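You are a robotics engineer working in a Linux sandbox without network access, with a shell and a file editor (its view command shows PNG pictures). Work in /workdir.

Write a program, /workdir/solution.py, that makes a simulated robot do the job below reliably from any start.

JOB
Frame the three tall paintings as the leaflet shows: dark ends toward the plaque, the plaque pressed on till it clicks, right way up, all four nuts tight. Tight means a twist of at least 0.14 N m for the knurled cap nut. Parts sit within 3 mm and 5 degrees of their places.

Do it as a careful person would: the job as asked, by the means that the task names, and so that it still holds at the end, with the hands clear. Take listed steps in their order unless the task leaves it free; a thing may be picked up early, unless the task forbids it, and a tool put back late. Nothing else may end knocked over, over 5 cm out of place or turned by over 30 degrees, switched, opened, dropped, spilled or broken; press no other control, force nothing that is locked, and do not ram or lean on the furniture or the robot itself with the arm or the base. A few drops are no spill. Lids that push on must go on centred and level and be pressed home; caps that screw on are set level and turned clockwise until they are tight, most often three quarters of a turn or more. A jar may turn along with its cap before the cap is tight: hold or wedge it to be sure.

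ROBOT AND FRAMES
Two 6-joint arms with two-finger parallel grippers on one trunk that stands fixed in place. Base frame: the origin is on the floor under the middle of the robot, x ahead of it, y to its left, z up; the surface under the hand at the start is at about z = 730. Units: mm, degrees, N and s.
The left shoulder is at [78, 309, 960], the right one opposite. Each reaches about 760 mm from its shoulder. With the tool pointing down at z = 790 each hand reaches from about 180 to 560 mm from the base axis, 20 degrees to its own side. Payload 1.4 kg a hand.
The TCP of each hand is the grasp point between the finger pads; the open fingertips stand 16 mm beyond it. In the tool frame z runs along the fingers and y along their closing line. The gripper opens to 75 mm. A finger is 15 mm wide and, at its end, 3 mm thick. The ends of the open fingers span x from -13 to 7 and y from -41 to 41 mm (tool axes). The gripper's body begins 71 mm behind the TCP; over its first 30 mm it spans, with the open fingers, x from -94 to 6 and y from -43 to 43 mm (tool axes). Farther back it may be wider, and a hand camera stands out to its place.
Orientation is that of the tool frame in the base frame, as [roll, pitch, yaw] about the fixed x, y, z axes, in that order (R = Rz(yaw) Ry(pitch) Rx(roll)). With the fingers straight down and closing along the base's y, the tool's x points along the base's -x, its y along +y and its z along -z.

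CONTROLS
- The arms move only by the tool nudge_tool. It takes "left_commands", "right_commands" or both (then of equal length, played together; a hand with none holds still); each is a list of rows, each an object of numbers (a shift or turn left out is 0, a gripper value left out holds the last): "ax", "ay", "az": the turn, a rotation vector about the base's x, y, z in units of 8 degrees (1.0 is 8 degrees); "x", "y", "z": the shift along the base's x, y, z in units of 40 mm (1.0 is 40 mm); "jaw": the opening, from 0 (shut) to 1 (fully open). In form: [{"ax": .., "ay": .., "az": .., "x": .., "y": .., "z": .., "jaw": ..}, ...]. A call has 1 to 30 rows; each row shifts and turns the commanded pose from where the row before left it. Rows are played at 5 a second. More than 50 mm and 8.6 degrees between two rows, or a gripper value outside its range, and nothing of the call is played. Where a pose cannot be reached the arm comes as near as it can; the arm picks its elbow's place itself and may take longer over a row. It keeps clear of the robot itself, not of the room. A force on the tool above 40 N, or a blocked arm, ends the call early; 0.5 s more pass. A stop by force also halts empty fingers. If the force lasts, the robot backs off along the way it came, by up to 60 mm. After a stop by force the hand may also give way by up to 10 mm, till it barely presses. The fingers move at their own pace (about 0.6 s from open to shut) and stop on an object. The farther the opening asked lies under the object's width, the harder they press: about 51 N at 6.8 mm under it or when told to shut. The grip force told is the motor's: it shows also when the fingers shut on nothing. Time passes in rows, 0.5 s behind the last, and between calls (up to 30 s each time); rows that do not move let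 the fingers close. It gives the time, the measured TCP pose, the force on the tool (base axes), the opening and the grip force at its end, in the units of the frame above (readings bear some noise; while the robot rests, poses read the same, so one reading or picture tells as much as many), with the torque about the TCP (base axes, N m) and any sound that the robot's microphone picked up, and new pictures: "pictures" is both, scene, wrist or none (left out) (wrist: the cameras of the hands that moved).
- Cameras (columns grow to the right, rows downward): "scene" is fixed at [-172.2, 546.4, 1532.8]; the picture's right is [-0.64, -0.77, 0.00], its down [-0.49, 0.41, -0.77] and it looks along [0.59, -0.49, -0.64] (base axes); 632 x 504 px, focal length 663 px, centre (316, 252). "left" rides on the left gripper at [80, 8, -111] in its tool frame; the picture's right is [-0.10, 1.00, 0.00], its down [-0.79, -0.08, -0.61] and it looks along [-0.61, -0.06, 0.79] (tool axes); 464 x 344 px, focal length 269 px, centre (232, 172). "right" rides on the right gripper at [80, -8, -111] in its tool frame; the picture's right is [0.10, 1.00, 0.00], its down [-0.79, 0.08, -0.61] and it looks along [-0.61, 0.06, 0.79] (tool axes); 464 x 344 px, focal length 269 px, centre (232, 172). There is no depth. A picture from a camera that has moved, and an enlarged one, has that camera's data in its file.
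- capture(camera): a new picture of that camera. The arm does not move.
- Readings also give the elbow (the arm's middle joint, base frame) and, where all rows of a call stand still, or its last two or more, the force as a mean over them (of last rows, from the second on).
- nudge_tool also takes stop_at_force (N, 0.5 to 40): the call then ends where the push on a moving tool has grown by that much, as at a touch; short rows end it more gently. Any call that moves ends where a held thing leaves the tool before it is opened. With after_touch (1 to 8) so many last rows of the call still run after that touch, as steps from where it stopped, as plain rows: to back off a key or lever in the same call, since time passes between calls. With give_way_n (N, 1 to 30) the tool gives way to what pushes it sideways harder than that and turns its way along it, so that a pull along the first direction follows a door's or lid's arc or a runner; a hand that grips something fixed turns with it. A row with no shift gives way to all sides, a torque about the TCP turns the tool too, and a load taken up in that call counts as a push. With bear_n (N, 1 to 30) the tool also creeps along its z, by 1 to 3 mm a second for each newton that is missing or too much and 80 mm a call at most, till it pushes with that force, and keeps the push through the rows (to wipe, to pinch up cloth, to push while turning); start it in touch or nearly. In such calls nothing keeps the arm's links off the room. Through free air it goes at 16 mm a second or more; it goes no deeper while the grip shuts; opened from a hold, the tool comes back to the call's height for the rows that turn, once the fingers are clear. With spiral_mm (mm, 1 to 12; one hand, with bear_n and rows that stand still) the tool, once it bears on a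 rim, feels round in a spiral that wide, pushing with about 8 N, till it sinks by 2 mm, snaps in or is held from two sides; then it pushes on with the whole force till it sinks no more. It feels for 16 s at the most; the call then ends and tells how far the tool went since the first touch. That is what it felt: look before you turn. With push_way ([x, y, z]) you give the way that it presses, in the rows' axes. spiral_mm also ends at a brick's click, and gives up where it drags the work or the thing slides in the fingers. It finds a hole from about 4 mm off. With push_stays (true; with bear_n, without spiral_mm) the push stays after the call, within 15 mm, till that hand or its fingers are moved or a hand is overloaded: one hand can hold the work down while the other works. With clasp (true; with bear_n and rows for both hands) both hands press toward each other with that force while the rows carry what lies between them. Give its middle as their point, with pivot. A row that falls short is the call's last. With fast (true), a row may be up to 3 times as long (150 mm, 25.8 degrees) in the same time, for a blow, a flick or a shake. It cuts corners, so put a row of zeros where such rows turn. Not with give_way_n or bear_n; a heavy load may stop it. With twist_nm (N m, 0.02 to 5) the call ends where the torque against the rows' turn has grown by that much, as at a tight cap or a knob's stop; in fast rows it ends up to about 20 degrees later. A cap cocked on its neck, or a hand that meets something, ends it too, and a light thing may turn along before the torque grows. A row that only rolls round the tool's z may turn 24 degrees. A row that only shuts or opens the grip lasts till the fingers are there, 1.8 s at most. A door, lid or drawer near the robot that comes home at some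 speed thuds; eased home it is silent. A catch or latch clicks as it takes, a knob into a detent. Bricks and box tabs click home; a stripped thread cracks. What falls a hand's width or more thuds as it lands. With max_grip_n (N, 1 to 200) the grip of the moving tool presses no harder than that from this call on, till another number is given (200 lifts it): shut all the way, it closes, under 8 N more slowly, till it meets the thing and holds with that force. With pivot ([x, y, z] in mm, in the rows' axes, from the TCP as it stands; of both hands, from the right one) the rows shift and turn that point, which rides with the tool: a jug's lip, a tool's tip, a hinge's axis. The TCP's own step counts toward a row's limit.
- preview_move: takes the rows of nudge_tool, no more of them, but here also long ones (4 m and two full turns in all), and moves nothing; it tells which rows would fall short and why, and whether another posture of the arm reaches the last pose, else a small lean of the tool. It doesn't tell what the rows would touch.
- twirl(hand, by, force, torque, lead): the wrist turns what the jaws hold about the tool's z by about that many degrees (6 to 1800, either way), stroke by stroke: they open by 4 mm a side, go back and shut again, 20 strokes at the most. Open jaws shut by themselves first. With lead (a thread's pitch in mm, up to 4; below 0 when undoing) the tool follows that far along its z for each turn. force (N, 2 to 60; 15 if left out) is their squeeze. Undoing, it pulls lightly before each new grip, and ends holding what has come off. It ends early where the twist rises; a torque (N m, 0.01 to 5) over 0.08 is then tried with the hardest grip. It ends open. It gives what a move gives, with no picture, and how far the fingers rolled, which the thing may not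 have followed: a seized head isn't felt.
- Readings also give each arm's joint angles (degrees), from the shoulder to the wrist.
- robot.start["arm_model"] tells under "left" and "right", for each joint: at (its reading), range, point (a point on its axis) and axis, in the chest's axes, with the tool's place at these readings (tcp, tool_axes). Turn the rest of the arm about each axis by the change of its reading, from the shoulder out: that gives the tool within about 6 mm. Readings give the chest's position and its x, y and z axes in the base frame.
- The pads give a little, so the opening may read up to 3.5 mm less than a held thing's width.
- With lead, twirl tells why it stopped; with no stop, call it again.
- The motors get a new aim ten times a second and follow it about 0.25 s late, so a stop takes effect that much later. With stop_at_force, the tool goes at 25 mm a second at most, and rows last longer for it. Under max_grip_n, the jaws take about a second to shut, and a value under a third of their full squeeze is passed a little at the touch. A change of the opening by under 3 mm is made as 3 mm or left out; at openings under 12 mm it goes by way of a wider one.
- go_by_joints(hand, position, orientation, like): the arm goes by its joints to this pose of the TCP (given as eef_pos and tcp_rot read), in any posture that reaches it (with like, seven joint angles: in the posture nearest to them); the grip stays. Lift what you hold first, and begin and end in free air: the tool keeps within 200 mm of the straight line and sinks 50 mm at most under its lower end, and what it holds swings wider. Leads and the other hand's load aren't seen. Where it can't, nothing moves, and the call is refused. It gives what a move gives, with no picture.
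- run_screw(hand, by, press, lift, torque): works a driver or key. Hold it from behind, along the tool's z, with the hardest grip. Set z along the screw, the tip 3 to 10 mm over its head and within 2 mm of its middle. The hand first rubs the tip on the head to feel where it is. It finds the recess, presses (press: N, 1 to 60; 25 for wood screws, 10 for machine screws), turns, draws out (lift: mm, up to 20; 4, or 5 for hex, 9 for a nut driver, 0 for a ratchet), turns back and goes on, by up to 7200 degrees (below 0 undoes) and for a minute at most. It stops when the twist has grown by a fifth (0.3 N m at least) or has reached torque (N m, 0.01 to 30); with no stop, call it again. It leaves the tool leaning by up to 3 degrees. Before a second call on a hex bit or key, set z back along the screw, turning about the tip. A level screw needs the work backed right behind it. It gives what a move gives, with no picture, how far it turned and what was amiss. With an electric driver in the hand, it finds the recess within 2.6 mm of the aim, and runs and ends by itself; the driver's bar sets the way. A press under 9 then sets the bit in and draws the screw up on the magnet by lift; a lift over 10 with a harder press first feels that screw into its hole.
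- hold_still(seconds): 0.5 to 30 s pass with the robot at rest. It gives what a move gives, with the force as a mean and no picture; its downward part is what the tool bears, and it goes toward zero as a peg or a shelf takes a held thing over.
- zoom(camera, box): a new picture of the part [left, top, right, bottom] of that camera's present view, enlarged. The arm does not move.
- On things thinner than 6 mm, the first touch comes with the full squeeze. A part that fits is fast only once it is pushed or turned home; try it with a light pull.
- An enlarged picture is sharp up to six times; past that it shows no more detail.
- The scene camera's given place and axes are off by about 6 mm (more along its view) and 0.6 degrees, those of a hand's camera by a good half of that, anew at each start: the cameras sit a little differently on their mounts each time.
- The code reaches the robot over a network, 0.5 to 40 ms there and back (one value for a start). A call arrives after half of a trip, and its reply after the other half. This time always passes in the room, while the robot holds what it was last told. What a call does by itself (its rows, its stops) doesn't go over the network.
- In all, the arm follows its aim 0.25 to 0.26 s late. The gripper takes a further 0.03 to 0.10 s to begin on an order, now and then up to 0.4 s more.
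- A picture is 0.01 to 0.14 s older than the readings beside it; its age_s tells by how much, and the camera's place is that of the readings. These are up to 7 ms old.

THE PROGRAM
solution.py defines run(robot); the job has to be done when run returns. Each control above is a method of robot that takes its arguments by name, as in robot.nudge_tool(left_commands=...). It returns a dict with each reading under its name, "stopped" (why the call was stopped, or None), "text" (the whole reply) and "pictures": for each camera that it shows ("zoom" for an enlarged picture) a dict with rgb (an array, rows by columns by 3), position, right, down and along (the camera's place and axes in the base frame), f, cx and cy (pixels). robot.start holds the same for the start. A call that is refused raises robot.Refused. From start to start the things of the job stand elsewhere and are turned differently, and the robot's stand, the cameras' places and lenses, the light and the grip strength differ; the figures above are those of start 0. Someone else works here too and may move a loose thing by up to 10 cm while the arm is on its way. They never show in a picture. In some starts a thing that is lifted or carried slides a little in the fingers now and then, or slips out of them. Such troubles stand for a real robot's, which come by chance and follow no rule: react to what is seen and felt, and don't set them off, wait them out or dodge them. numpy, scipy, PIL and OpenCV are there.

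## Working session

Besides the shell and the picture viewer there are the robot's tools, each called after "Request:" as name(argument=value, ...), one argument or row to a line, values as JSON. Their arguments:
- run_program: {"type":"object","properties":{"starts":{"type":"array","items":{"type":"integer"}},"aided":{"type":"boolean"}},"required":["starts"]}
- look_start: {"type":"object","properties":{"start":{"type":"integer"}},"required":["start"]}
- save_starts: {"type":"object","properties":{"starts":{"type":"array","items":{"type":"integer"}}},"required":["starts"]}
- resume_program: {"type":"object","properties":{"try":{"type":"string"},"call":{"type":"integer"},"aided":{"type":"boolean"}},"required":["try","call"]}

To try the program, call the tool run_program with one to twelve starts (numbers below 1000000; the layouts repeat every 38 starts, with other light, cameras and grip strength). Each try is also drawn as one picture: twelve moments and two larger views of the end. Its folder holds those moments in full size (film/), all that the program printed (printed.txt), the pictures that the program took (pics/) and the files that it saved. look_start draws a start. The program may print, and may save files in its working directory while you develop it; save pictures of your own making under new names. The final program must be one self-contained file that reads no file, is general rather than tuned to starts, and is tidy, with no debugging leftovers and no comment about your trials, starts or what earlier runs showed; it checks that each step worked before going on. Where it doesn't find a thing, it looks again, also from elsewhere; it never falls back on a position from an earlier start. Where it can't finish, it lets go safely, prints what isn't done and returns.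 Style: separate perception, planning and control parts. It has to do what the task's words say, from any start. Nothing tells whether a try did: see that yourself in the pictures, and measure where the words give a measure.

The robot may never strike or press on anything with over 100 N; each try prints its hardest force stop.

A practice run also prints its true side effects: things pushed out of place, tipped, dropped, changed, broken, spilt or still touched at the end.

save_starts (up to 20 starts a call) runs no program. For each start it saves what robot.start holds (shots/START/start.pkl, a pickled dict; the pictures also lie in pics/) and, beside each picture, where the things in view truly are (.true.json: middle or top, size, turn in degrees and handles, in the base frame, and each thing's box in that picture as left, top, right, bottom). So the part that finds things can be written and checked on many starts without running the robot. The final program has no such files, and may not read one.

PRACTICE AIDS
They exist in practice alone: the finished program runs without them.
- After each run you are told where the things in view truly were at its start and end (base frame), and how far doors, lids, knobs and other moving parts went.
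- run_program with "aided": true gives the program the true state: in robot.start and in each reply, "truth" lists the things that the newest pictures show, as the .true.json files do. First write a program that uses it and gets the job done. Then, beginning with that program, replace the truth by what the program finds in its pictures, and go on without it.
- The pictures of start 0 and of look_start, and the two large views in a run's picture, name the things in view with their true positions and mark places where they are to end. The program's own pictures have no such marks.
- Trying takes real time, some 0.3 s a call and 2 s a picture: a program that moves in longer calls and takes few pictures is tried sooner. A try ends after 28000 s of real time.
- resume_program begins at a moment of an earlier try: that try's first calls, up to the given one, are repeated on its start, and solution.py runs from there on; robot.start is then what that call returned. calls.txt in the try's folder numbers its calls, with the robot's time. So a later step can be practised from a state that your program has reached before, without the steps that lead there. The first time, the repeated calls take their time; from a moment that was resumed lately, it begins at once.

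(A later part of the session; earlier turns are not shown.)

View /workdir/v/last.png

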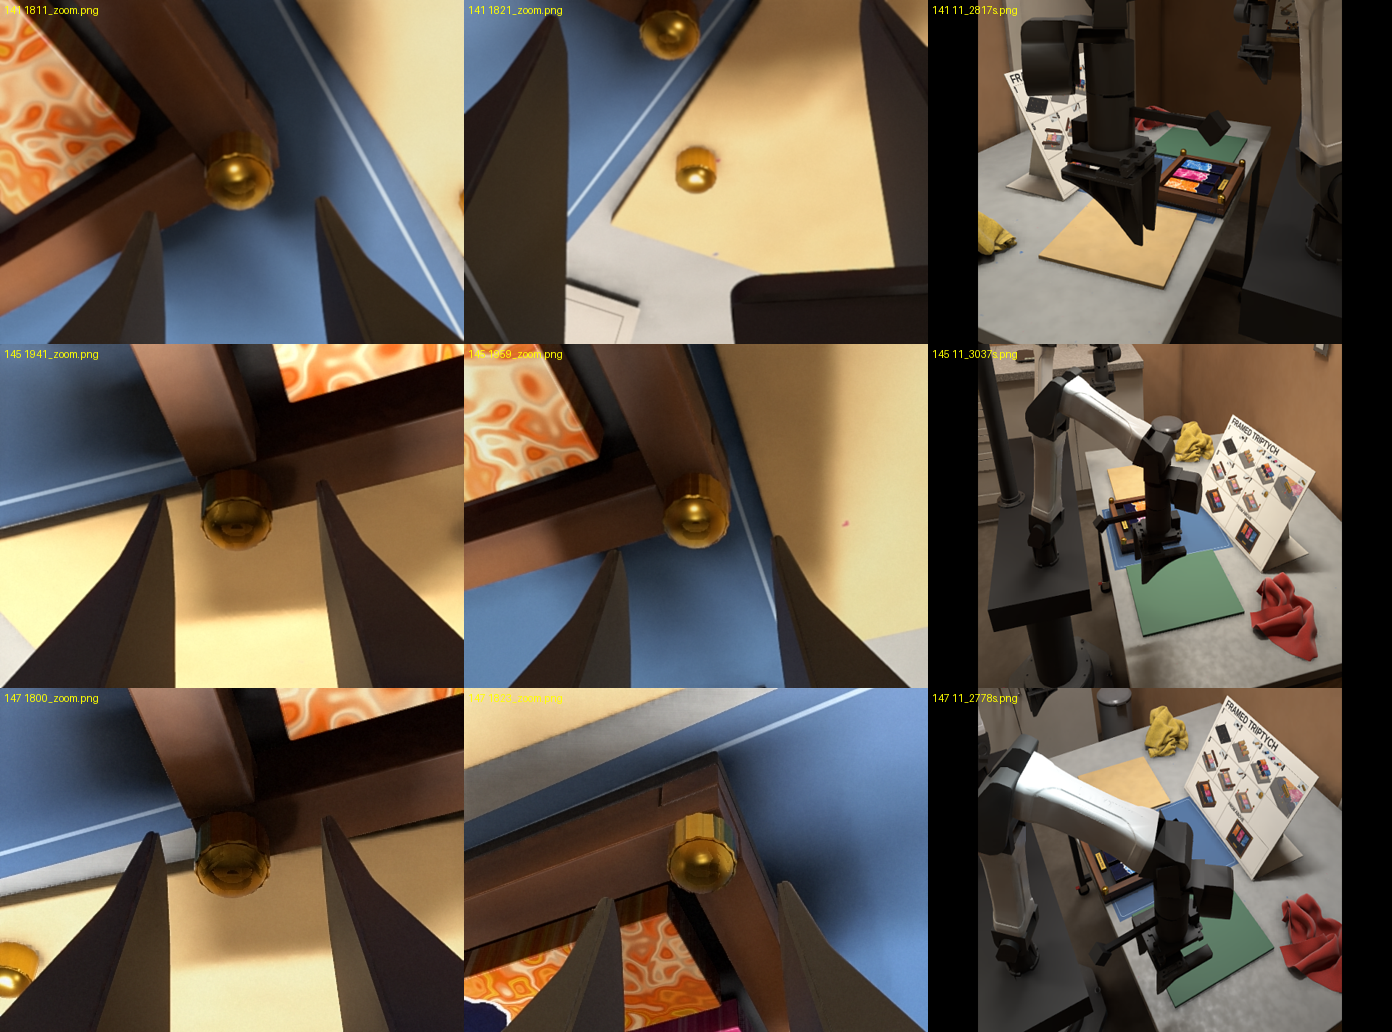

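Request:
run_program(
  starts=[150,151,152,153,154,155,156,157,158,159,160,161],
)

```text
start 150: the program ran to its end; ended at 2613 s after 1899 calls; force stops 0; side effects: none; picture: runs/040_start150/film.png
truly, at the start (base frame, mm): frame back board middle [435.0, -124.0, 752.0], turned -83.0 degrees; mounting cleat middle [352.0, -318.0, 745.0], turned -90.0 degrees; tall orange painting middle [500.0, -410.0, 746.0], turned -90.0 degrees; mounting cleat middle [352.0, -384.0, 745.0], turned -90.0 degrees; tall pink painting middle [500.0, -492.0, 746.0], turned -90.0 degrees; mounting cleat middle [352.0, -450.0, 745.0], turned -90.0 degrees; tall blue painting middle [500.0, -328.0, 746.0], turned -90.0 degrees; long frame rail middle [461.0, 295.0, 749.0], turned 22.0 degrees; short frame rail middle [430.0, 165.0, 750.0], turned 0.0 degrees; long frame rail middle [430.0, 213.0, 750.0], turned 0.0 degrees; short frame rail middle [430.0, 117.0, 750.0], turned 0.0 degrees; title plaque middle [352.0, -508.0, 745.0], turned 0.0 degrees; knurled cap nut middle [336.0, 43.0, 746.0], turned 112.0 degrees; knurled cap nut middle [403.0, 60.0, 746.0], turned -90.0 degrees; knurled cap nut middle [457.0, 60.0, 746.0], turned -90.0 degrees; knurled cap nut middle [511.0, 60.0, 746.0], turned -90.0 degrees
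truly, at the end (base frame, mm): frame back board middle [385.0, -117.0, 752.0], turned -83.0 degrees; tall orange painting middle [387.0, -54.0, 755.0], turned -83.0 degrees; tall pink painting middle [396.0, -116.0, 755.0], turned -83.0 degrees; tall blue painting middle [403.0, -180.0, 755.0], turned -82.0 degrees; long frame rail middle [296.0, -128.0, 753.0], turned -83.0 degrees; short frame rail middle [372.0, -8.0, 753.0], turned 7.0 degrees; long frame rail middle [475.0, -106.0, 753.0], turned -83.0 degrees; short frame rail middle [399.0, -226.0, 753.0], turned 7.0 degrees; title plaque middle [320.0, -125.0, 748.0], turned -83.0 degrees; knurled cap nut middle [283.0, -19.0, 773.0], turned 115.0 degrees; knurled cap nut middle [310.0, -238.0, 773.0], turned 47.0 degrees; knurled cap nut middle [461.0, 3.0, 773.0], turned -30.0 degrees; knurled cap nut middle [488.0, -215.0, 773.0], turned 52.0 degrees; canvas board middle [430.0, -410.0, 734.0], turned -90.0 degrees; frame rail board middle [430.0, 155.0, 734.0], turned -90.0 degrees; red tea towel middle [677.0, -565.0, 748.0], its own corners [[714.0, -529.0, 731.0], [626.0, -496.0, 754.0], [590.0, -537.0, 733.0], [682.0, -694.0, 731.0]], 33% lying open
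The triptych is framed.

start 151: the program ran to its end; ended at 2635 s after 1927 calls; force stops 0; side effects: none; picture: runs/040_start151/film.png
truly, at the start (base frame, mm): frame back board middle [427.0, -134.0, 752.0], turned -90.0 degrees; mounting cleat middle [352.0, -318.0, 745.0], turned -90.0 degrees; tall orange painting middle [500.0, -410.0, 746.0], turned -90.0 degrees; mounting cleat middle [352.0, -384.0, 745.0], turned -90.0 degrees; tall pink painting middle [500.0, -492.0, 746.0], turned -90.0 degrees; mounting cleat middle [352.0, -450.0, 745.0], turned -90.0 degrees; tall blue painting middle [500.0, -328.0, 746.0], turned -90.0 degrees; long frame rail middle [381.0, 257.0, 750.0], turned 177.0 degrees; short frame rail middle [442.0, 173.0, 750.0], turned -2.0 degrees; long frame rail middle [444.0, 221.0, 750.0], turned -2.0 degrees; short frame rail middle [440.0, 125.0, 750.0], turned -2.0 degrees; title plaque middle [347.0, -525.0, 745.0], turned -88.0 degrees; knurled cap nut middle [348.0, 49.0, 746.0], turned 119.0 degrees; knurled cap nut middle [393.0, 86.0, 746.0], turned 27.0 degrees; knurled cap nut middle [480.0, 46.0, 746.0], turned -148.0 degrees; knurled cap nut middle [522.0, 80.0, 746.0], turned 158.0 degrees
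truly, at the end (base frame, mm): frame back board middle [381.0, -151.0, 752.0], turned -89.0 degrees; tall orange painting middle [390.0, -88.0, 755.0], turned -89.0 degrees; tall pink painting middle [392.0, -152.0, 755.0], turned -90.0 degrees; tall blue painting middle [391.0, -215.0, 755.0], turned -89.0 degrees; long frame rail middle [291.0, -152.0, 753.0], turned 91.0 degrees; short frame rail middle [380.0, -41.0, 753.0], turned 0.0 degrees; long frame rail middle [471.0, -150.0, 753.0], turned 91.0 degrees; short frame rail middle [382.0, -261.0, 753.0], turned 1.0 degrees; title plaque middle [315.0, -152.0, 748.0], turned -90.0 degrees; knurled cap nut middle [290.0, -42.0, 773.0], turned -155.0 degrees; knurled cap nut middle [292.0, -262.0, 773.0], turned 47.0 degrees; knurled cap nut middle [472.0, -260.0, 773.0], turned -106.0 degrees; knurled cap nut middle [470.0, -40.0, 773.0], turned 168.0 degrees; canvas board middle [430.0, -410.0, 734.0], turned -90.0 degrees; frame rail board middle [442.0, 163.0, 734.0], turned -92.0 degrees; red tea towel middle [677.0, -565.0, 748.0], its own corners [[714.0, -529.0, 731.0], [626.0, -496.0, 754.0], [590.0, -537.0, 733.0], [682.0, -694.0, 731.0]], 33% lying open
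The triptych is framed.

start 152: the program ran to its end; ended at 3055 s after 2189 calls; force stops 0; side effects: none; picture: runs/040_start152/film.png
truly, at the start (base frame, mm): frame back board middle [431.0, -132.0, 752.0], turned -97.0 degrees; mounting cleat middle [363.0, -321.0, 745.0], turned -74.0 degrees; tall orange painting middle [500.0, -410.0, 746.0], turned -90.0 degrees; mounting cleat middle [352.0, -384.0, 745.0], turned -90.0 degrees; tall pink painting middle [500.0, -492.0, 746.0], turned -90.0 degrees; mounting cleat middle [352.0, -450.0, 745.0], turned -90.0 degrees; tall blue painting middle [500.0, -328.0, 746.0], turned -90.0 degrees; long frame rail middle [440.0, 267.0, 750.0], turned -4.0 degrees; short frame rail middle [433.0, 171.0, 750.0], turned -4.0 degrees; long frame rail middle [437.0, 219.0, 750.0], turned -4.0 degrees; short frame rail middle [430.0, 124.0, 750.0], turned -4.0 degrees; title plaque middle [352.0, -508.0, 745.0], turned 0.0 degrees; knurled cap nut middle [399.0, 69.0, 746.0], turned -94.0 degrees; knurled cap nut middle [453.0, 65.0, 746.0], turned -94.0 degrees; knurled cap nut middle [506.0, 36.0, 746.0], turned 78.0 degrees; canvas board middle [430.0, -410.0, 734.0], turned -90.0 degrees
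truly, at the end (base frame, mm): frame back board middle [389.0, -149.0, 752.0], turned -95.0 degrees; tall orange painting middle [405.0, -86.0, 755.0], turned -95.0 degrees; tall pink painting middle [400.0, -150.0, 755.0], turned -95.0 degrees; tall blue painting middle [393.0, -214.0, 755.0], turned -95.0 degrees; long frame rail middle [300.0, -140.0, 753.0], turned -95.0 degrees; short frame rail middle [399.0, -39.0, 753.0], turned -5.0 degrees; long frame rail middle [479.0, -157.0, 753.0], turned 85.0 degrees; short frame rail middle [380.0, -258.0, 753.0], turned -5.0 degrees; title plaque middle [324.0, -143.0, 748.0], turned -95.0 degrees; knurled cap nut middle [290.0, -250.0, 773.0], turned -174.0 degrees; knurled cap nut middle [310.0, -31.0, 773.0], turned -8.0 degrees; knurled cap nut middle [489.0, -47.0, 773.0], turned -87.0 degrees; canvas board middle [430.0, -410.0, 734.0], turned -90.0 degrees; frame rail board middle [433.0, 161.0, 734.0], turned -94.0 degrees; red tea towel middle [677.0, -565.0, 748.0], its own corners [[714.0, -529.0, 731.0], [626.0, -496.0, 754.0], [590.0, -537.0, 733.0], [682.0, -694.0, 731.0]], 33% lying open
Trying again: the nut is no longer where it was
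The triptych is framed.

start 153: the program ran to its end; ended at 2668 s after 1965 calls; force stops 0; side effects: none; picture: runs/040_start153/film.png
truly, at the start (base frame, mm): frame back board middle [410.0, 28.0, 752.0], turned -15.0 degrees; mounting cleat middle [352.0, -168.0, 745.0], turned -90.0 degrees; tall orange painting middle [500.0, -260.0, 746.0], turned -90.0 degrees; mounting cleat middle [352.0, -234.0, 745.0], turned -90.0 degrees; tall pink painting middle [500.0, -342.0, 746.0], turned -90.0 degrees; mounting cleat middle [352.0, -300.0, 745.0], turned -90.0 degrees; tall blue painting middle [500.0, -178.0, 746.0], turned -90.0 degrees; long frame rail middle [410.0, 438.0, 750.0], turned 7.0 degrees; short frame rail middle [422.0, 343.0, 750.0], turned 7.0 degrees; long frame rail middle [416.0, 390.0, 750.0], turned 7.0 degrees; short frame rail middle [427.0, 295.0, 750.0], turned 7.0 degrees; title plaque middle [303.0, -364.0, 745.0], turned -24.0 degrees; knurled cap nut middle [292.0, 206.0, 742.0], turned 94.0 degrees; knurled cap nut middle [389.0, 233.0, 746.0], turned 4.0 degrees; knurled cap nut middle [446.0, 222.0, 746.0], turned 174.0 degrees; knurled cap nut middle [510.0, 230.0, 746.0], turned -137.0 degrees
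truly, at the end (base frame, mm): frame back board middle [385.0, 32.0, 752.0], turned -2.0 degrees; tall orange painting middle [322.0, 44.0, 755.0], turned -2.0 degrees; tall pink painting middle [385.0, 43.0, 755.0], turned -3.0 degrees; tall blue painting middle [449.0, 38.0, 755.0], turned -2.0 degrees; long frame rail middle [382.0, -58.0, 753.0], turned -3.0 degrees; short frame rail middle [276.0, 37.0, 753.0], turned -92.0 degrees; long frame rail middle [389.0, 122.0, 753.0], turned -2.0 degrees; short frame rail middle [495.0, 28.0, 753.0], turned -93.0 degrees; title plaque middle [383.0, -34.0, 748.0], turned -3.0 degrees; knurled cap nut middle [279.0, 126.0, 773.0], turned -30.0 degrees; knurled cap nut middle [272.0, -54.0, 773.0], turned 5.0 degrees; knurled cap nut middle [492.0, -63.0, 773.0], turned -129.0 degrees; knurled cap nut middle [499.0, 117.0, 773.0], turned -94.0 degrees; frame rail board middle [423.0, 333.0, 734.0], turned -83.0 degrees; canvas board middle [430.0, -260.0, 734.0], turned -90.0 degrees; red tea towel middle [677.0, -415.0, 748.0], its own corners [[714.0, -379.0, 731.0], [626.0, -346.0, 754.0], [590.0, -387.0, 733.0], [682.0, -544.0, 731.0]], 33% lying open
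The triptych is framed.

start 154: the program ran to its end; ended at 2942 s after 2131 calls; force stops 0; side effects: none; picture: runs/040_start154/film.png
truly, at the start (base frame, mm): frame back board middle [570.0, 22.0, 752.0], turned 97.0 degrees; mounting cleat middle [460.0, -166.0, 745.0], turned 84.0 degrees; tall orange painting middle [599.0, -258.0, 746.0], turned -89.0 degrees; mounting cleat middle [407.0, -246.0, 745.0], turned 93.0 degrees; tall pink painting middle [600.0, -340.0, 746.0], turned -89.0 degrees; mounting cleat middle [451.0, -300.0, 745.0], turned -89.0 degrees; tall blue painting middle [598.0, -176.0, 746.0], turned -89.0 degrees; long frame rail middle [531.0, 412.0, 750.0], turned 1.0 degrees; short frame rail middle [533.0, 316.0, 750.0], turned 1.0 degrees; long frame rail middle [532.0, 364.0, 750.0], turned 1.0 degrees; short frame rail middle [377.0, 244.0, 742.0], turned -89.0 degrees; title plaque middle [452.0, -358.0, 745.0], turned 1.0 degrees; knurled cap nut middle [426.0, 183.0, 746.0], turned -77.0 degrees; knurled cap nut middle [507.0, 211.0, 746.0], turned -89.0 degrees; knurled cap nut middle [561.0, 212.0, 746.0], turned -89.0 degrees; knurled cap nut middle [615.0, 213.0, 746.0], turned -89.0 degrees
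truly, at the end (base frame, mm): frame back board middle [427.0, 22.0, 752.0], turned 89.0 degrees; tall orange painting middle [415.0, -43.0, 755.0], turned 89.0 degrees; tall pink painting middle [416.0, 21.0, 755.0], turned 89.0 degrees; tall blue painting middle [417.0, 85.0, 755.0], turned 89.0 degrees; long frame rail middle [516.0, 20.0, 753.0], turned -91.0 degrees; short frame rail middle [425.0, -88.0, 753.0], turned -1.0 degrees; long frame rail middle [336.0, 22.0, 753.0], turned -91.0 degrees; short frame rail middle [428.0, 131.0, 753.0], turned -1.0 degrees; title plaque middle [493.0, 21.0, 748.0], turned 90.0 degrees; knurled cap nut middle [338.0, 133.0, 773.0], turned -96.0 degrees; knurled cap nut middle [515.0, -90.0, 773.0], turned -54.0 degrees; knurled cap nut middle [335.0, -87.0, 773.0], turned 38.0 degrees; knurled cap nut middle [518.0, 130.0, 773.0], turned -120.0 degrees; frame rail board middle [533.0, 306.0, 734.0], turned -89.0 degrees; canvas board middle [529.0, -259.0, 734.0], turned -89.0 degrees
Trying again: the fingers didn't get around the pink painting
Trying again: the long rail doesn't sit right
The triptych is framed.

start 155: the program ran to its end; ended at 2706 s after 2005 calls; force stops 0; side effects: none; picture: runs/040_start155/film.png
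truly, at the start (base frame, mm): frame back board middle [373.0, -89.0, 752.0], turned -87.0 degrees; mounting cleat middle [302.0, -268.0, 745.0], turned -90.0 degrees; tall orange painting middle [450.0, -360.0, 746.0], turned -90.0 degrees; mounting cleat middle [302.0, -334.0, 745.0], turned -90.0 degrees; tall pink painting middle [450.0, -442.0, 746.0], turned -90.0 degrees; mounting cleat middle [302.0, -400.0, 745.0], turned -90.0 degrees; tall blue painting middle [450.0, -278.0, 746.0], turned -90.0 degrees; long frame rail middle [409.0, 319.0, 750.0], turned -2.0 degrees; short frame rail middle [374.0, 232.0, 750.0], turned -1.0 degrees; long frame rail middle [375.0, 280.0, 750.0], turned -1.0 degrees; short frame rail middle [454.0, 169.0, 750.0], turned 3.0 degrees; title plaque middle [320.0, -475.0, 745.0], turned 16.0 degrees; knurled cap nut middle [260.0, 148.0, 746.0], turned -34.0 degrees; knurled cap nut middle [330.0, 111.0, 746.0], turned 56.0 degrees; knurled cap nut middle [400.0, 127.0, 746.0], turned -91.0 degrees; knurled cap nut middle [454.0, 126.0, 746.0], turned -91.0 degrees
truly, at the end (base frame, mm): frame back board middle [381.0, -51.0, 752.0], turned -86.0 degrees; tall orange painting middle [387.0, 13.0, 755.0], turned -86.0 degrees; tall pink painting middle [392.0, -50.0, 755.0], turned -86.0 degrees; tall blue painting middle [394.0, -114.0, 755.0], turned -86.0 degrees; long frame rail middle [291.0, -56.0, 753.0], turned -86.0 degrees; short frame rail middle [373.0, 59.0, 753.0], turned 4.0 degrees; long frame rail middle [470.0, -44.0, 753.0], turned -86.0 degrees; short frame rail middle [388.0, -160.0, 753.0], turned -176.0 degrees; title plaque middle [315.0, -55.0, 748.0], turned -87.0 degrees; knurled cap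 nut middle [298.0, -167.0, 773.0], turned -90.0 degrees; knurled cap nut middle [284.0, 53.0, 773.0], turned 137.0 degrees; knurled cap nut middle [463.0, 65.0, 773.0], turned -59.0 degrees; knurled cap nut middle [478.0, -155.0, 773.0], turned -123.0 degrees; canvas board middle [380.0, -360.0, 734.0], turned -90.0 degrees; frame rail board middle [374.0, 222.0, 734.0], turned -91.0 degrees; red tea towel middle [627.0, -515.0, 748.0], its own corners [[664.0, -479.0, 731.0], [576.0, -446.0, 754.0], [540.0, -487.0, 733.0], [632.0, -644.0, 731.0]], 33% lying open
The triptych is framed.

start 156: the program ran to its end; ended at 2696 s after 1976 calls; force stops 0; side effects: none; picture: runs/040_start156/film.png
truly, at the start (base frame, mm): frame back board middle [534.0, 28.0, 752.0], turned 86.0 degrees; mounting cleat middle [402.0, -168.0, 745.0], turned -90.0 degrees; tall orange painting middle [550.0, -260.0, 746.0], turned -90.0 degrees; mounting cleat middle [402.0, -234.0, 745.0], turned -90.0 degrees; tall pink painting middle [550.0, -342.0, 746.0], turned -90.0 degrees; mounting cleat middle [402.0, -300.0, 745.0], turned -90.0 degrees; tall blue painting middle [550.0, -178.0, 746.0], turned -90.0 degrees; long frame rail middle [422.0, 417.0, 750.0], turned -1.0 degrees; short frame rail middle [480.0, 315.0, 750.0], turned 0.0 degrees; long frame rail middle [480.0, 363.0, 750.0], turned 0.0 degrees; short frame rail middle [480.0, 267.0, 750.0], turned 0.0 degrees; title plaque middle [436.0, -366.0, 745.0], turned 4.0 degrees; knurled cap nut middle [318.0, 289.0, 738.0], turned 160.0 degrees; knurled cap nut middle [453.0, 210.0, 746.0], turned -90.0 degrees; knurled cap nut middle [509.0, 182.0, 746.0], turned -118.0 degrees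; canvas board middle [480.0, -260.0, 734.0], turned -90.0 degrees
truly, at the end (base frame, mm): frame back board middle [392.0, 28.0, 752.0], turned 88.0 degrees; tall orange painting middle [379.0, -36.0, 755.0], turned 88.0 degrees; tall pink painting middle [382.0, 28.0, 755.0], turned 87.0 degrees; tall blue painting middle [385.0, 92.0, 755.0], turned 87.0 degrees; long frame rail middle [482.0, 24.0, 753.0], turned -92.0 degrees; short frame rail middle [388.0, -81.0, 753.0], turned -2.0 degrees; long frame rail middle [302.0, 32.0, 753.0], turned -92.0 degrees; short frame rail middle [397.0, 138.0, 753.0], turned -2.0 degrees; title plaque middle [458.0, 25.0, 748.0], turned 88.0 degrees; knurled cap nut middle [307.0, 142.0, 773.0], turned 93.0 degrees; knurled cap nut middle [298.0, -78.0, 773.0], turned -103.0 degrees; knurled cap nut middle [478.0, -86.0, 773.0], turned -81.0 degrees; knurled cap nut middle [487.0, 134.0, 773.0], turned -80.0 degrees; frame rail board middle [480.0, 305.0, 734.0], turned -90.0 degrees; canvas board middle [480.0, -260.0, 734.0], turned -90.0 degrees
The triptych is framed.

start 157: the program ran to its end; ended at 1388 s after 1018 calls; force stops 0; side effects: none; picture: runs/040_start157/film.png
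truly, at the start (base frame, mm): frame back board middle [536.0, -42.0, 752.0], turned -93.0 degrees; mounting cleat middle [452.0, -218.0, 745.0], turned -90.0 degrees; tall orange painting middle [600.0, -310.0, 746.0], turned -90.0 degrees; mounting cleat middle [452.0, -284.0, 745.0], turned -90.0 degrees; tall pink painting middle [600.0, -392.0, 746.0], turned -90.0 degrees; mounting cleat middle [452.0, -350.0, 745.0], turned -90.0 degrees; tall blue painting middle [600.0, -228.0, 746.0], turned -90.0 degrees; long frame rail middle [546.0, 347.0, 750.0], turned -1.0 degrees; short frame rail middle [560.0, 290.0, 750.0], turned 4.0 degrees; long frame rail middle [367.0, 233.0, 742.0], turned 94.0 degrees; short frame rail middle [543.0, 203.0, 750.0], turned -1.0 degrees; title plaque middle [452.0, -408.0, 745.0], turned 0.0 degrees; knurled cap nut middle [420.0, 234.0, 746.0], turned 105.0 degrees; knurled cap nut middle [498.0, 161.0, 746.0], turned -154.0 degrees; knurled cap nut middle [568.0, 155.0, 746.0], turned 30.0 degrees; knurled cap nut middle [623.0, 144.0, 746.0], turned -91.0 degrees
truly, at the end (base frame, mm): frame back board middle [414.0, -44.0, 752.0], turned -91.0 degrees; mounting cleat middle [424.0, 20.0, 748.0], turned -91.0 degrees; tall orange painting middle [423.0, 19.0, 755.0], turned -91.0 degrees; tall pink painting middle [424.0, -44.0, 755.0], turned -90.0 degrees; tall blue painting middle [422.0, -108.0, 755.0], turned -91.0 degrees; long frame rail middle [610.0, -16.0, 742.0], turned -94.0 degrees; short frame rail middle [560.0, 290.0, 750.0], turned 4.0 degrees; long frame rail middle [503.0, -44.0, 753.0], turned 90.0 degrees; short frame rail middle [543.0, 203.0, 750.0], turned -1.0 degrees; title plaque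 middle [348.0, -43.0, 748.0], turned -91.0 degrees; knurled cap nut middle [420.0, 235.0, 746.0], turned 105.0 degrees; knurled cap nut middle [498.0, 161.0, 746.0], turned -154.0 degrees; knurled cap nut middle [568.0, 155.0, 746.0], turned 30.0 degrees; knurled cap nut middle [623.0, 144.0, 746.0], turned -91.0 degrees; canvas board middle [530.0, -310.0, 734.0], turned -90.0 degrees; frame rail board middle [544.0, 241.0, 734.0], turned -91.0 degrees
Trying again: the arm was stopped (stopped in row 6 (right hand): the held thing left the tool; the commanded pose is now the measured one)
Trying again: the arm was stopped (stopped in row 10 (left hand): the held thing left the tool; the commanded pose is now the measured one)
Trying again: the long rail is no longer where it was
Trying again: no long rail can be taken
Trying again: no long rail can be taken
Trying again: no long rail can be taken
Trying again: no long rail can be taken
Trying again: no long rail can be taken
Trying again: no long rail can be taken
Trying again: no long rail can be taken
Trying again: no long rail can be taken
Trying again: no long rail can be taken
Trying again: no long rail can be taken
Trying again: no long rail can be taken
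Trying again: no long rail can be taken
Not done: a long rail isn't fitted; a short rail isn't fitted; a short rail isn't fitted; a nut isn't fitted; a nut isn't fitted; a nut isn't fitted; a nut isn't fitted

start 158: the program ran to its end; ended at 3072 s after 2330 calls; force stops 0; side effects: none; picture: runs/040_start158/film.png
truly, at the start (base frame, mm): frame back board middle [504.0, -97.0, 752.0], turned -1.0 degrees; mounting cleat middle [431.0, -257.0, 745.0], turned -114.0 degrees; tall orange painting middle [600.0, -360.0, 746.0], turned -90.0 degrees; mounting cleat middle [452.0, -334.0, 745.0], turned -90.0 degrees; tall pink painting middle [600.0, -442.0, 746.0], turned -90.0 degrees; mounting cleat middle [452.0, -400.0, 745.0], turned -90.0 degrees; tall blue painting middle [600.0, -278.0, 746.0], turned -90.0 degrees; long frame rail middle [498.0, 325.0, 750.0], turned -4.0 degrees; short frame rail middle [534.0, 237.0, 750.0], turned -1.0 degrees; long frame rail middle [534.0, 285.0, 750.0], turned -1.0 degrees; short frame rail middle [533.0, 189.0, 750.0], turned -1.0 degrees; title plaque middle [452.0, -458.0, 745.0], turned 0.0 degrees; knurled cap nut middle [403.0, 219.0, 746.0], turned 72.0 degrees; knurled cap nut middle [506.0, 132.0, 746.0], turned -91.0 degrees; knurled cap nut middle [560.0, 131.0, 746.0], turned -91.0 degrees; knurled cap nut middle [601.0, 154.0, 746.0], turned 79.0 degrees
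truly, at the end (base frame, mm): frame back board middle [442.0, -100.0, 752.0], turned -4.0 degrees; tall orange painting middle [378.0, -86.0, 755.0], turned -4.0 degrees; tall pink painting middle [442.0, -89.0, 755.0], turned -4.0 degrees; tall blue painting middle [506.0, -95.0, 755.0], turned -4.0 degrees; long frame rail middle [436.0, -189.0, 753.0], turned -4.0 degrees; short frame rail middle [333.0, -92.0, 753.0], turned -94.0 degrees; long frame rail middle [448.0, -9.0, 753.0], turned -4.0 degrees; short frame rail middle [551.0, -107.0, 753.0], turned 86.0 degrees; title plaque middle [438.0, -166.0, 748.0], turned -4.0 degrees; knurled cap nut middle [338.0, -3.0, 773.0], turned 83.0 degrees; knurled cap nut middle [326.0, -182.0, 773.0], turned -93.0 degrees; knurled cap nut middle [558.0, -17.0, 773.0], turned -126.0 degrees; knurled cap nut middle [546.0, -197.0, 773.0], turned 116.0 degrees; canvas board middle [530.0, -360.0, 734.0], turned -90.0 degrees; frame rail board middle [534.0, 227.0, 734.0], turned -91.0 degrees
Trying again: the fingers didn't get around the nut
Trying again: the arm was stopped (stopped in row 6 (right hand): the held thing left the tool; the commanded pose is now the measured one)
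The triptych is framed.

start 159: the program ran to its end; ended at 2857 s after 2151 calls; force stops 0; side effects: none; picture: runs/040_start159/film.png
truly, at the start (base frame, mm): frame back board middle [576.0, -95.0, 752.0], turned -88.0 degrees; mounting cleat middle [405.0, -240.0, 745.0], turned 163.0 degrees; tall orange painting middle [600.0, -360.0, 746.0], turned -90.0 degrees; mounting cleat middle [452.0, -334.0, 745.0], turned -90.0 degrees; tall pink painting middle [600.0, -442.0, 746.0], turned -90.0 degrees; mounting cleat middle [452.0, -400.0, 745.0], turned -90.0 degrees; tall blue painting middle [600.0, -278.0, 746.0], turned -90.0 degrees; long frame rail middle [512.0, 342.0, 750.0], turned 3.0 degrees; short frame rail middle [430.0, 247.0, 750.0], turned -173.0 degrees; long frame rail middle [514.0, 294.0, 750.0], turned 3.0 degrees; short frame rail middle [518.0, 198.0, 750.0], turned 3.0 degrees; title plaque middle [403.0, -464.0, 745.0], turned 15.0 degrees; knurled cap nut middle [386.0, 175.0, 746.0], turned -160.0 degrees; knurled cap nut middle [491.0, 121.0, 746.0], turned -23.0 degrees; knurled cap nut middle [548.0, 123.0, 746.0], turned -175.0 degrees; knurled cap nut middle [609.0, 168.0, 746.0], turned 28.0 degrees
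truly, at the end (base frame, mm): frame back board middle [422.0, -82.0, 752.0], turned -90.0 degrees; tall orange painting middle [432.0, -18.0, 755.0], turned -90.0 degrees; tall pink painting middle [433.0, -83.0, 755.0], turned -90.0 degrees; tall blue painting middle [432.0, -146.0, 755.0], turned -90.0 degrees; long frame rail middle [332.0, -83.0, 753.0], turned -90.0 degrees; short frame rail middle [421.0, 27.0, 753.0], turned -180.0 degrees; long frame rail middle [512.0, -82.0, 753.0], turned 90.0 degrees; short frame rail middle [422.0, -192.0, 753.0], turned 0.0 degrees; title plaque middle [356.0, -82.0, 748.0], turned -90.0 degrees; knurled cap nut middle [332.0, 28.0, 773.0], turned -149.0 degrees; knurled cap nut middle [512.0, -192.0, 773.0], turned -106.0 degrees; knurled cap nut middle [512.0, 28.0, 773.0], turned 172.0 degrees; knurled cap nut middle [332.0, -192.0, 773.0], turned -4.0 degrees; canvas board middle [530.0, -360.0, 734.0], turned -90.0 degrees; frame rail board middle [517.0, 236.0, 734.0], turned -87.0 degrees
The triptych is framed.

start 160: the program ran to its end; ended at 2727 s after 2015 calls; force stops 0; side effects: none; picture: runs/040_start160/film.png
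truly, at the start (base frame, mm): frame back board middle [423.0, -17.0, 752.0], turned -93.0 degrees; mounting cleat middle [352.0, -218.0, 745.0], turned -90.0 degrees; tall orange painting middle [500.0, -310.0, 746.0], turned -90.0 degrees; mounting cleat middle [352.0, -284.0, 745.0], turned -90.0 degrees; tall pink painting middle [500.0, -416.0, 746.0], turned 21.0 degrees; mounting cleat middle [352.0, -350.0, 745.0], turned -90.0 degrees; tall blue painting middle [500.0, -228.0, 746.0], turned -90.0 degrees; long frame rail middle [430.0, 361.0, 750.0], turned 0.0 degrees; short frame rail middle [430.0, 265.0, 750.0], turned 0.0 degrees; long frame rail middle [389.0, 318.0, 750.0], turned 180.0 degrees; short frame rail middle [430.0, 217.0, 750.0], turned 0.0 degrees; title plaque middle [352.0, -408.0, 745.0], turned 0.0 degrees; knurled cap nut middle [275.0, 265.0, 738.0], turned -44.0 degrees; knurled cap nut middle [421.0, 168.0, 746.0], turned 44.0 degrees; knurled cap nut middle [457.0, 160.0, 746.0], turned -90.0 degrees; knurled cap nut middle [498.0, 135.0, 746.0], turned 179.0 degrees
truly, at the end (base frame, mm): frame back board middle [387.0, -15.0, 752.0], turned -90.0 degrees; tall orange painting middle [396.0, 48.0, 755.0], turned -90.0 degrees; tall pink painting middle [398.0, -16.0, 755.0], turned -90.0 degrees; tall blue painting middle [396.0, -80.0, 755.0], turned -90.0 degrees; long frame rail middle [297.0, -16.0, 753.0], turned -90.0 degrees; short frame rail middle [386.0, 94.0, 753.0], turned 0.0 degrees; long frame rail middle [477.0, -15.0, 753.0], turned 90.0 degrees; short frame rail middle [387.0, -125.0, 753.0], turned 0.0 degrees; title plaque middle [321.0, -15.0, 748.0], turned -90.0 degrees; knurled cap nut middle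 [297.0, -125.0, 773.0], turned -10.0 degrees; knurled cap nut middle [297.0, 95.0, 773.0], turned -3.0 degrees; knurled cap nut middle [477.0, 95.0, 773.0], turned -41.0 degrees; knurled cap nut middle [477.0, -125.0, 773.0], turned -17.0 degrees; canvas board middle [430.0, -310.0, 734.0], turned -90.0 degrees; frame rail board middle [430.0, 255.0, 734.0], turned -90.0 degrees; red tea towel middle [677.0, -465.0, 748.0], its own corners [[714.0, -429.0, 731.0], [626.0, -396.0, 754.0], [590.0, -437.0, 733.0], [682.0, -594.0, 731.0]], 33% lying open
The triptych is framed.

start 161: the program ran to its end; ended at 3108 s after 2295 calls; force stops 0; side effects: none; picture: runs/040_start161/film.png
truly, at the start (base frame, mm): frame back board middle [489.0, -106.0, 752.0], turned 177.0 degrees; mounting cleat middle [402.0, -268.0, 745.0], turned -90.0 degrees; tall orange painting middle [550.0, -360.0, 746.0], turned -90.0 degrees; mounting cleat middle [402.0, -334.0, 745.0], turned -90.0 degrees; tall pink painting middle [550.0, -442.0, 746.0], turned -90.0 degrees; mounting cleat middle [402.0, -400.0, 745.0], turned -90.0 degrees; tall blue painting middle [550.0, -278.0, 746.0], turned -90.0 degrees; long frame rail middle [418.0, 357.0, 739.0], turned -174.0 degrees; short frame rail middle [480.0, 215.0, 750.0], turned 0.0 degrees; long frame rail middle [480.0, 263.0, 750.0], turned 0.0 degrees; short frame rail middle [524.0, 161.0, 750.0], turned -174.0 degrees; title plaque middle [345.0, -462.0, 745.0], turned 67.0 degrees; knurled cap nut middle [354.0, 94.0, 746.0], turned 153.0 degrees; knurled cap nut middle [453.0, 110.0, 746.0], turned -90.0 degrees; knurled cap nut middle [494.0, 109.0, 746.0], turned -78.0 degrees; knurled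 cap nut middle [561.0, 110.0, 746.0], turned -90.0 degrees
truly, at the end (base frame, mm): frame back board middle [403.0, -121.0, 752.0], turned 180.0 degrees; tall orange painting middle [466.0, -132.0, 755.0], turned 180.0 degrees; tall pink painting middle [403.0, -132.0, 755.0], turned 179.0 degrees; tall blue painting middle [340.0, -131.0, 755.0], turned 180.0 degrees; long frame rail middle [404.0, -31.0, 753.0], turned 0.0 degrees; short frame rail middle [513.0, -122.0, 753.0], turned 90.0 degrees; long frame rail middle [402.0, -211.0, 753.0], turned -1.0 degrees; short frame rail middle [293.0, -120.0, 753.0], turned 89.0 degrees; title plaque middle [404.0, -55.0, 748.0], turned 180.0 degrees; knurled cap nut middle [293.0, -211.0, 773.0], turned -37.0 degrees; knurled cap nut middle [294.0, -31.0, 773.0], turned -68.0 degrees; knurled cap nut middle [514.0, -32.0, 773.0], turned -16.0 degrees; knurled cap nut middle [513.0, -212.0, 773.0], turned 168.0 degrees; canvas board middle [480.0, -360.0, 734.0], turned -90.0 degrees; frame rail board middle [480.0, 205.0, 734.0], turned -90.0 degrees
The triptych is framed.
```

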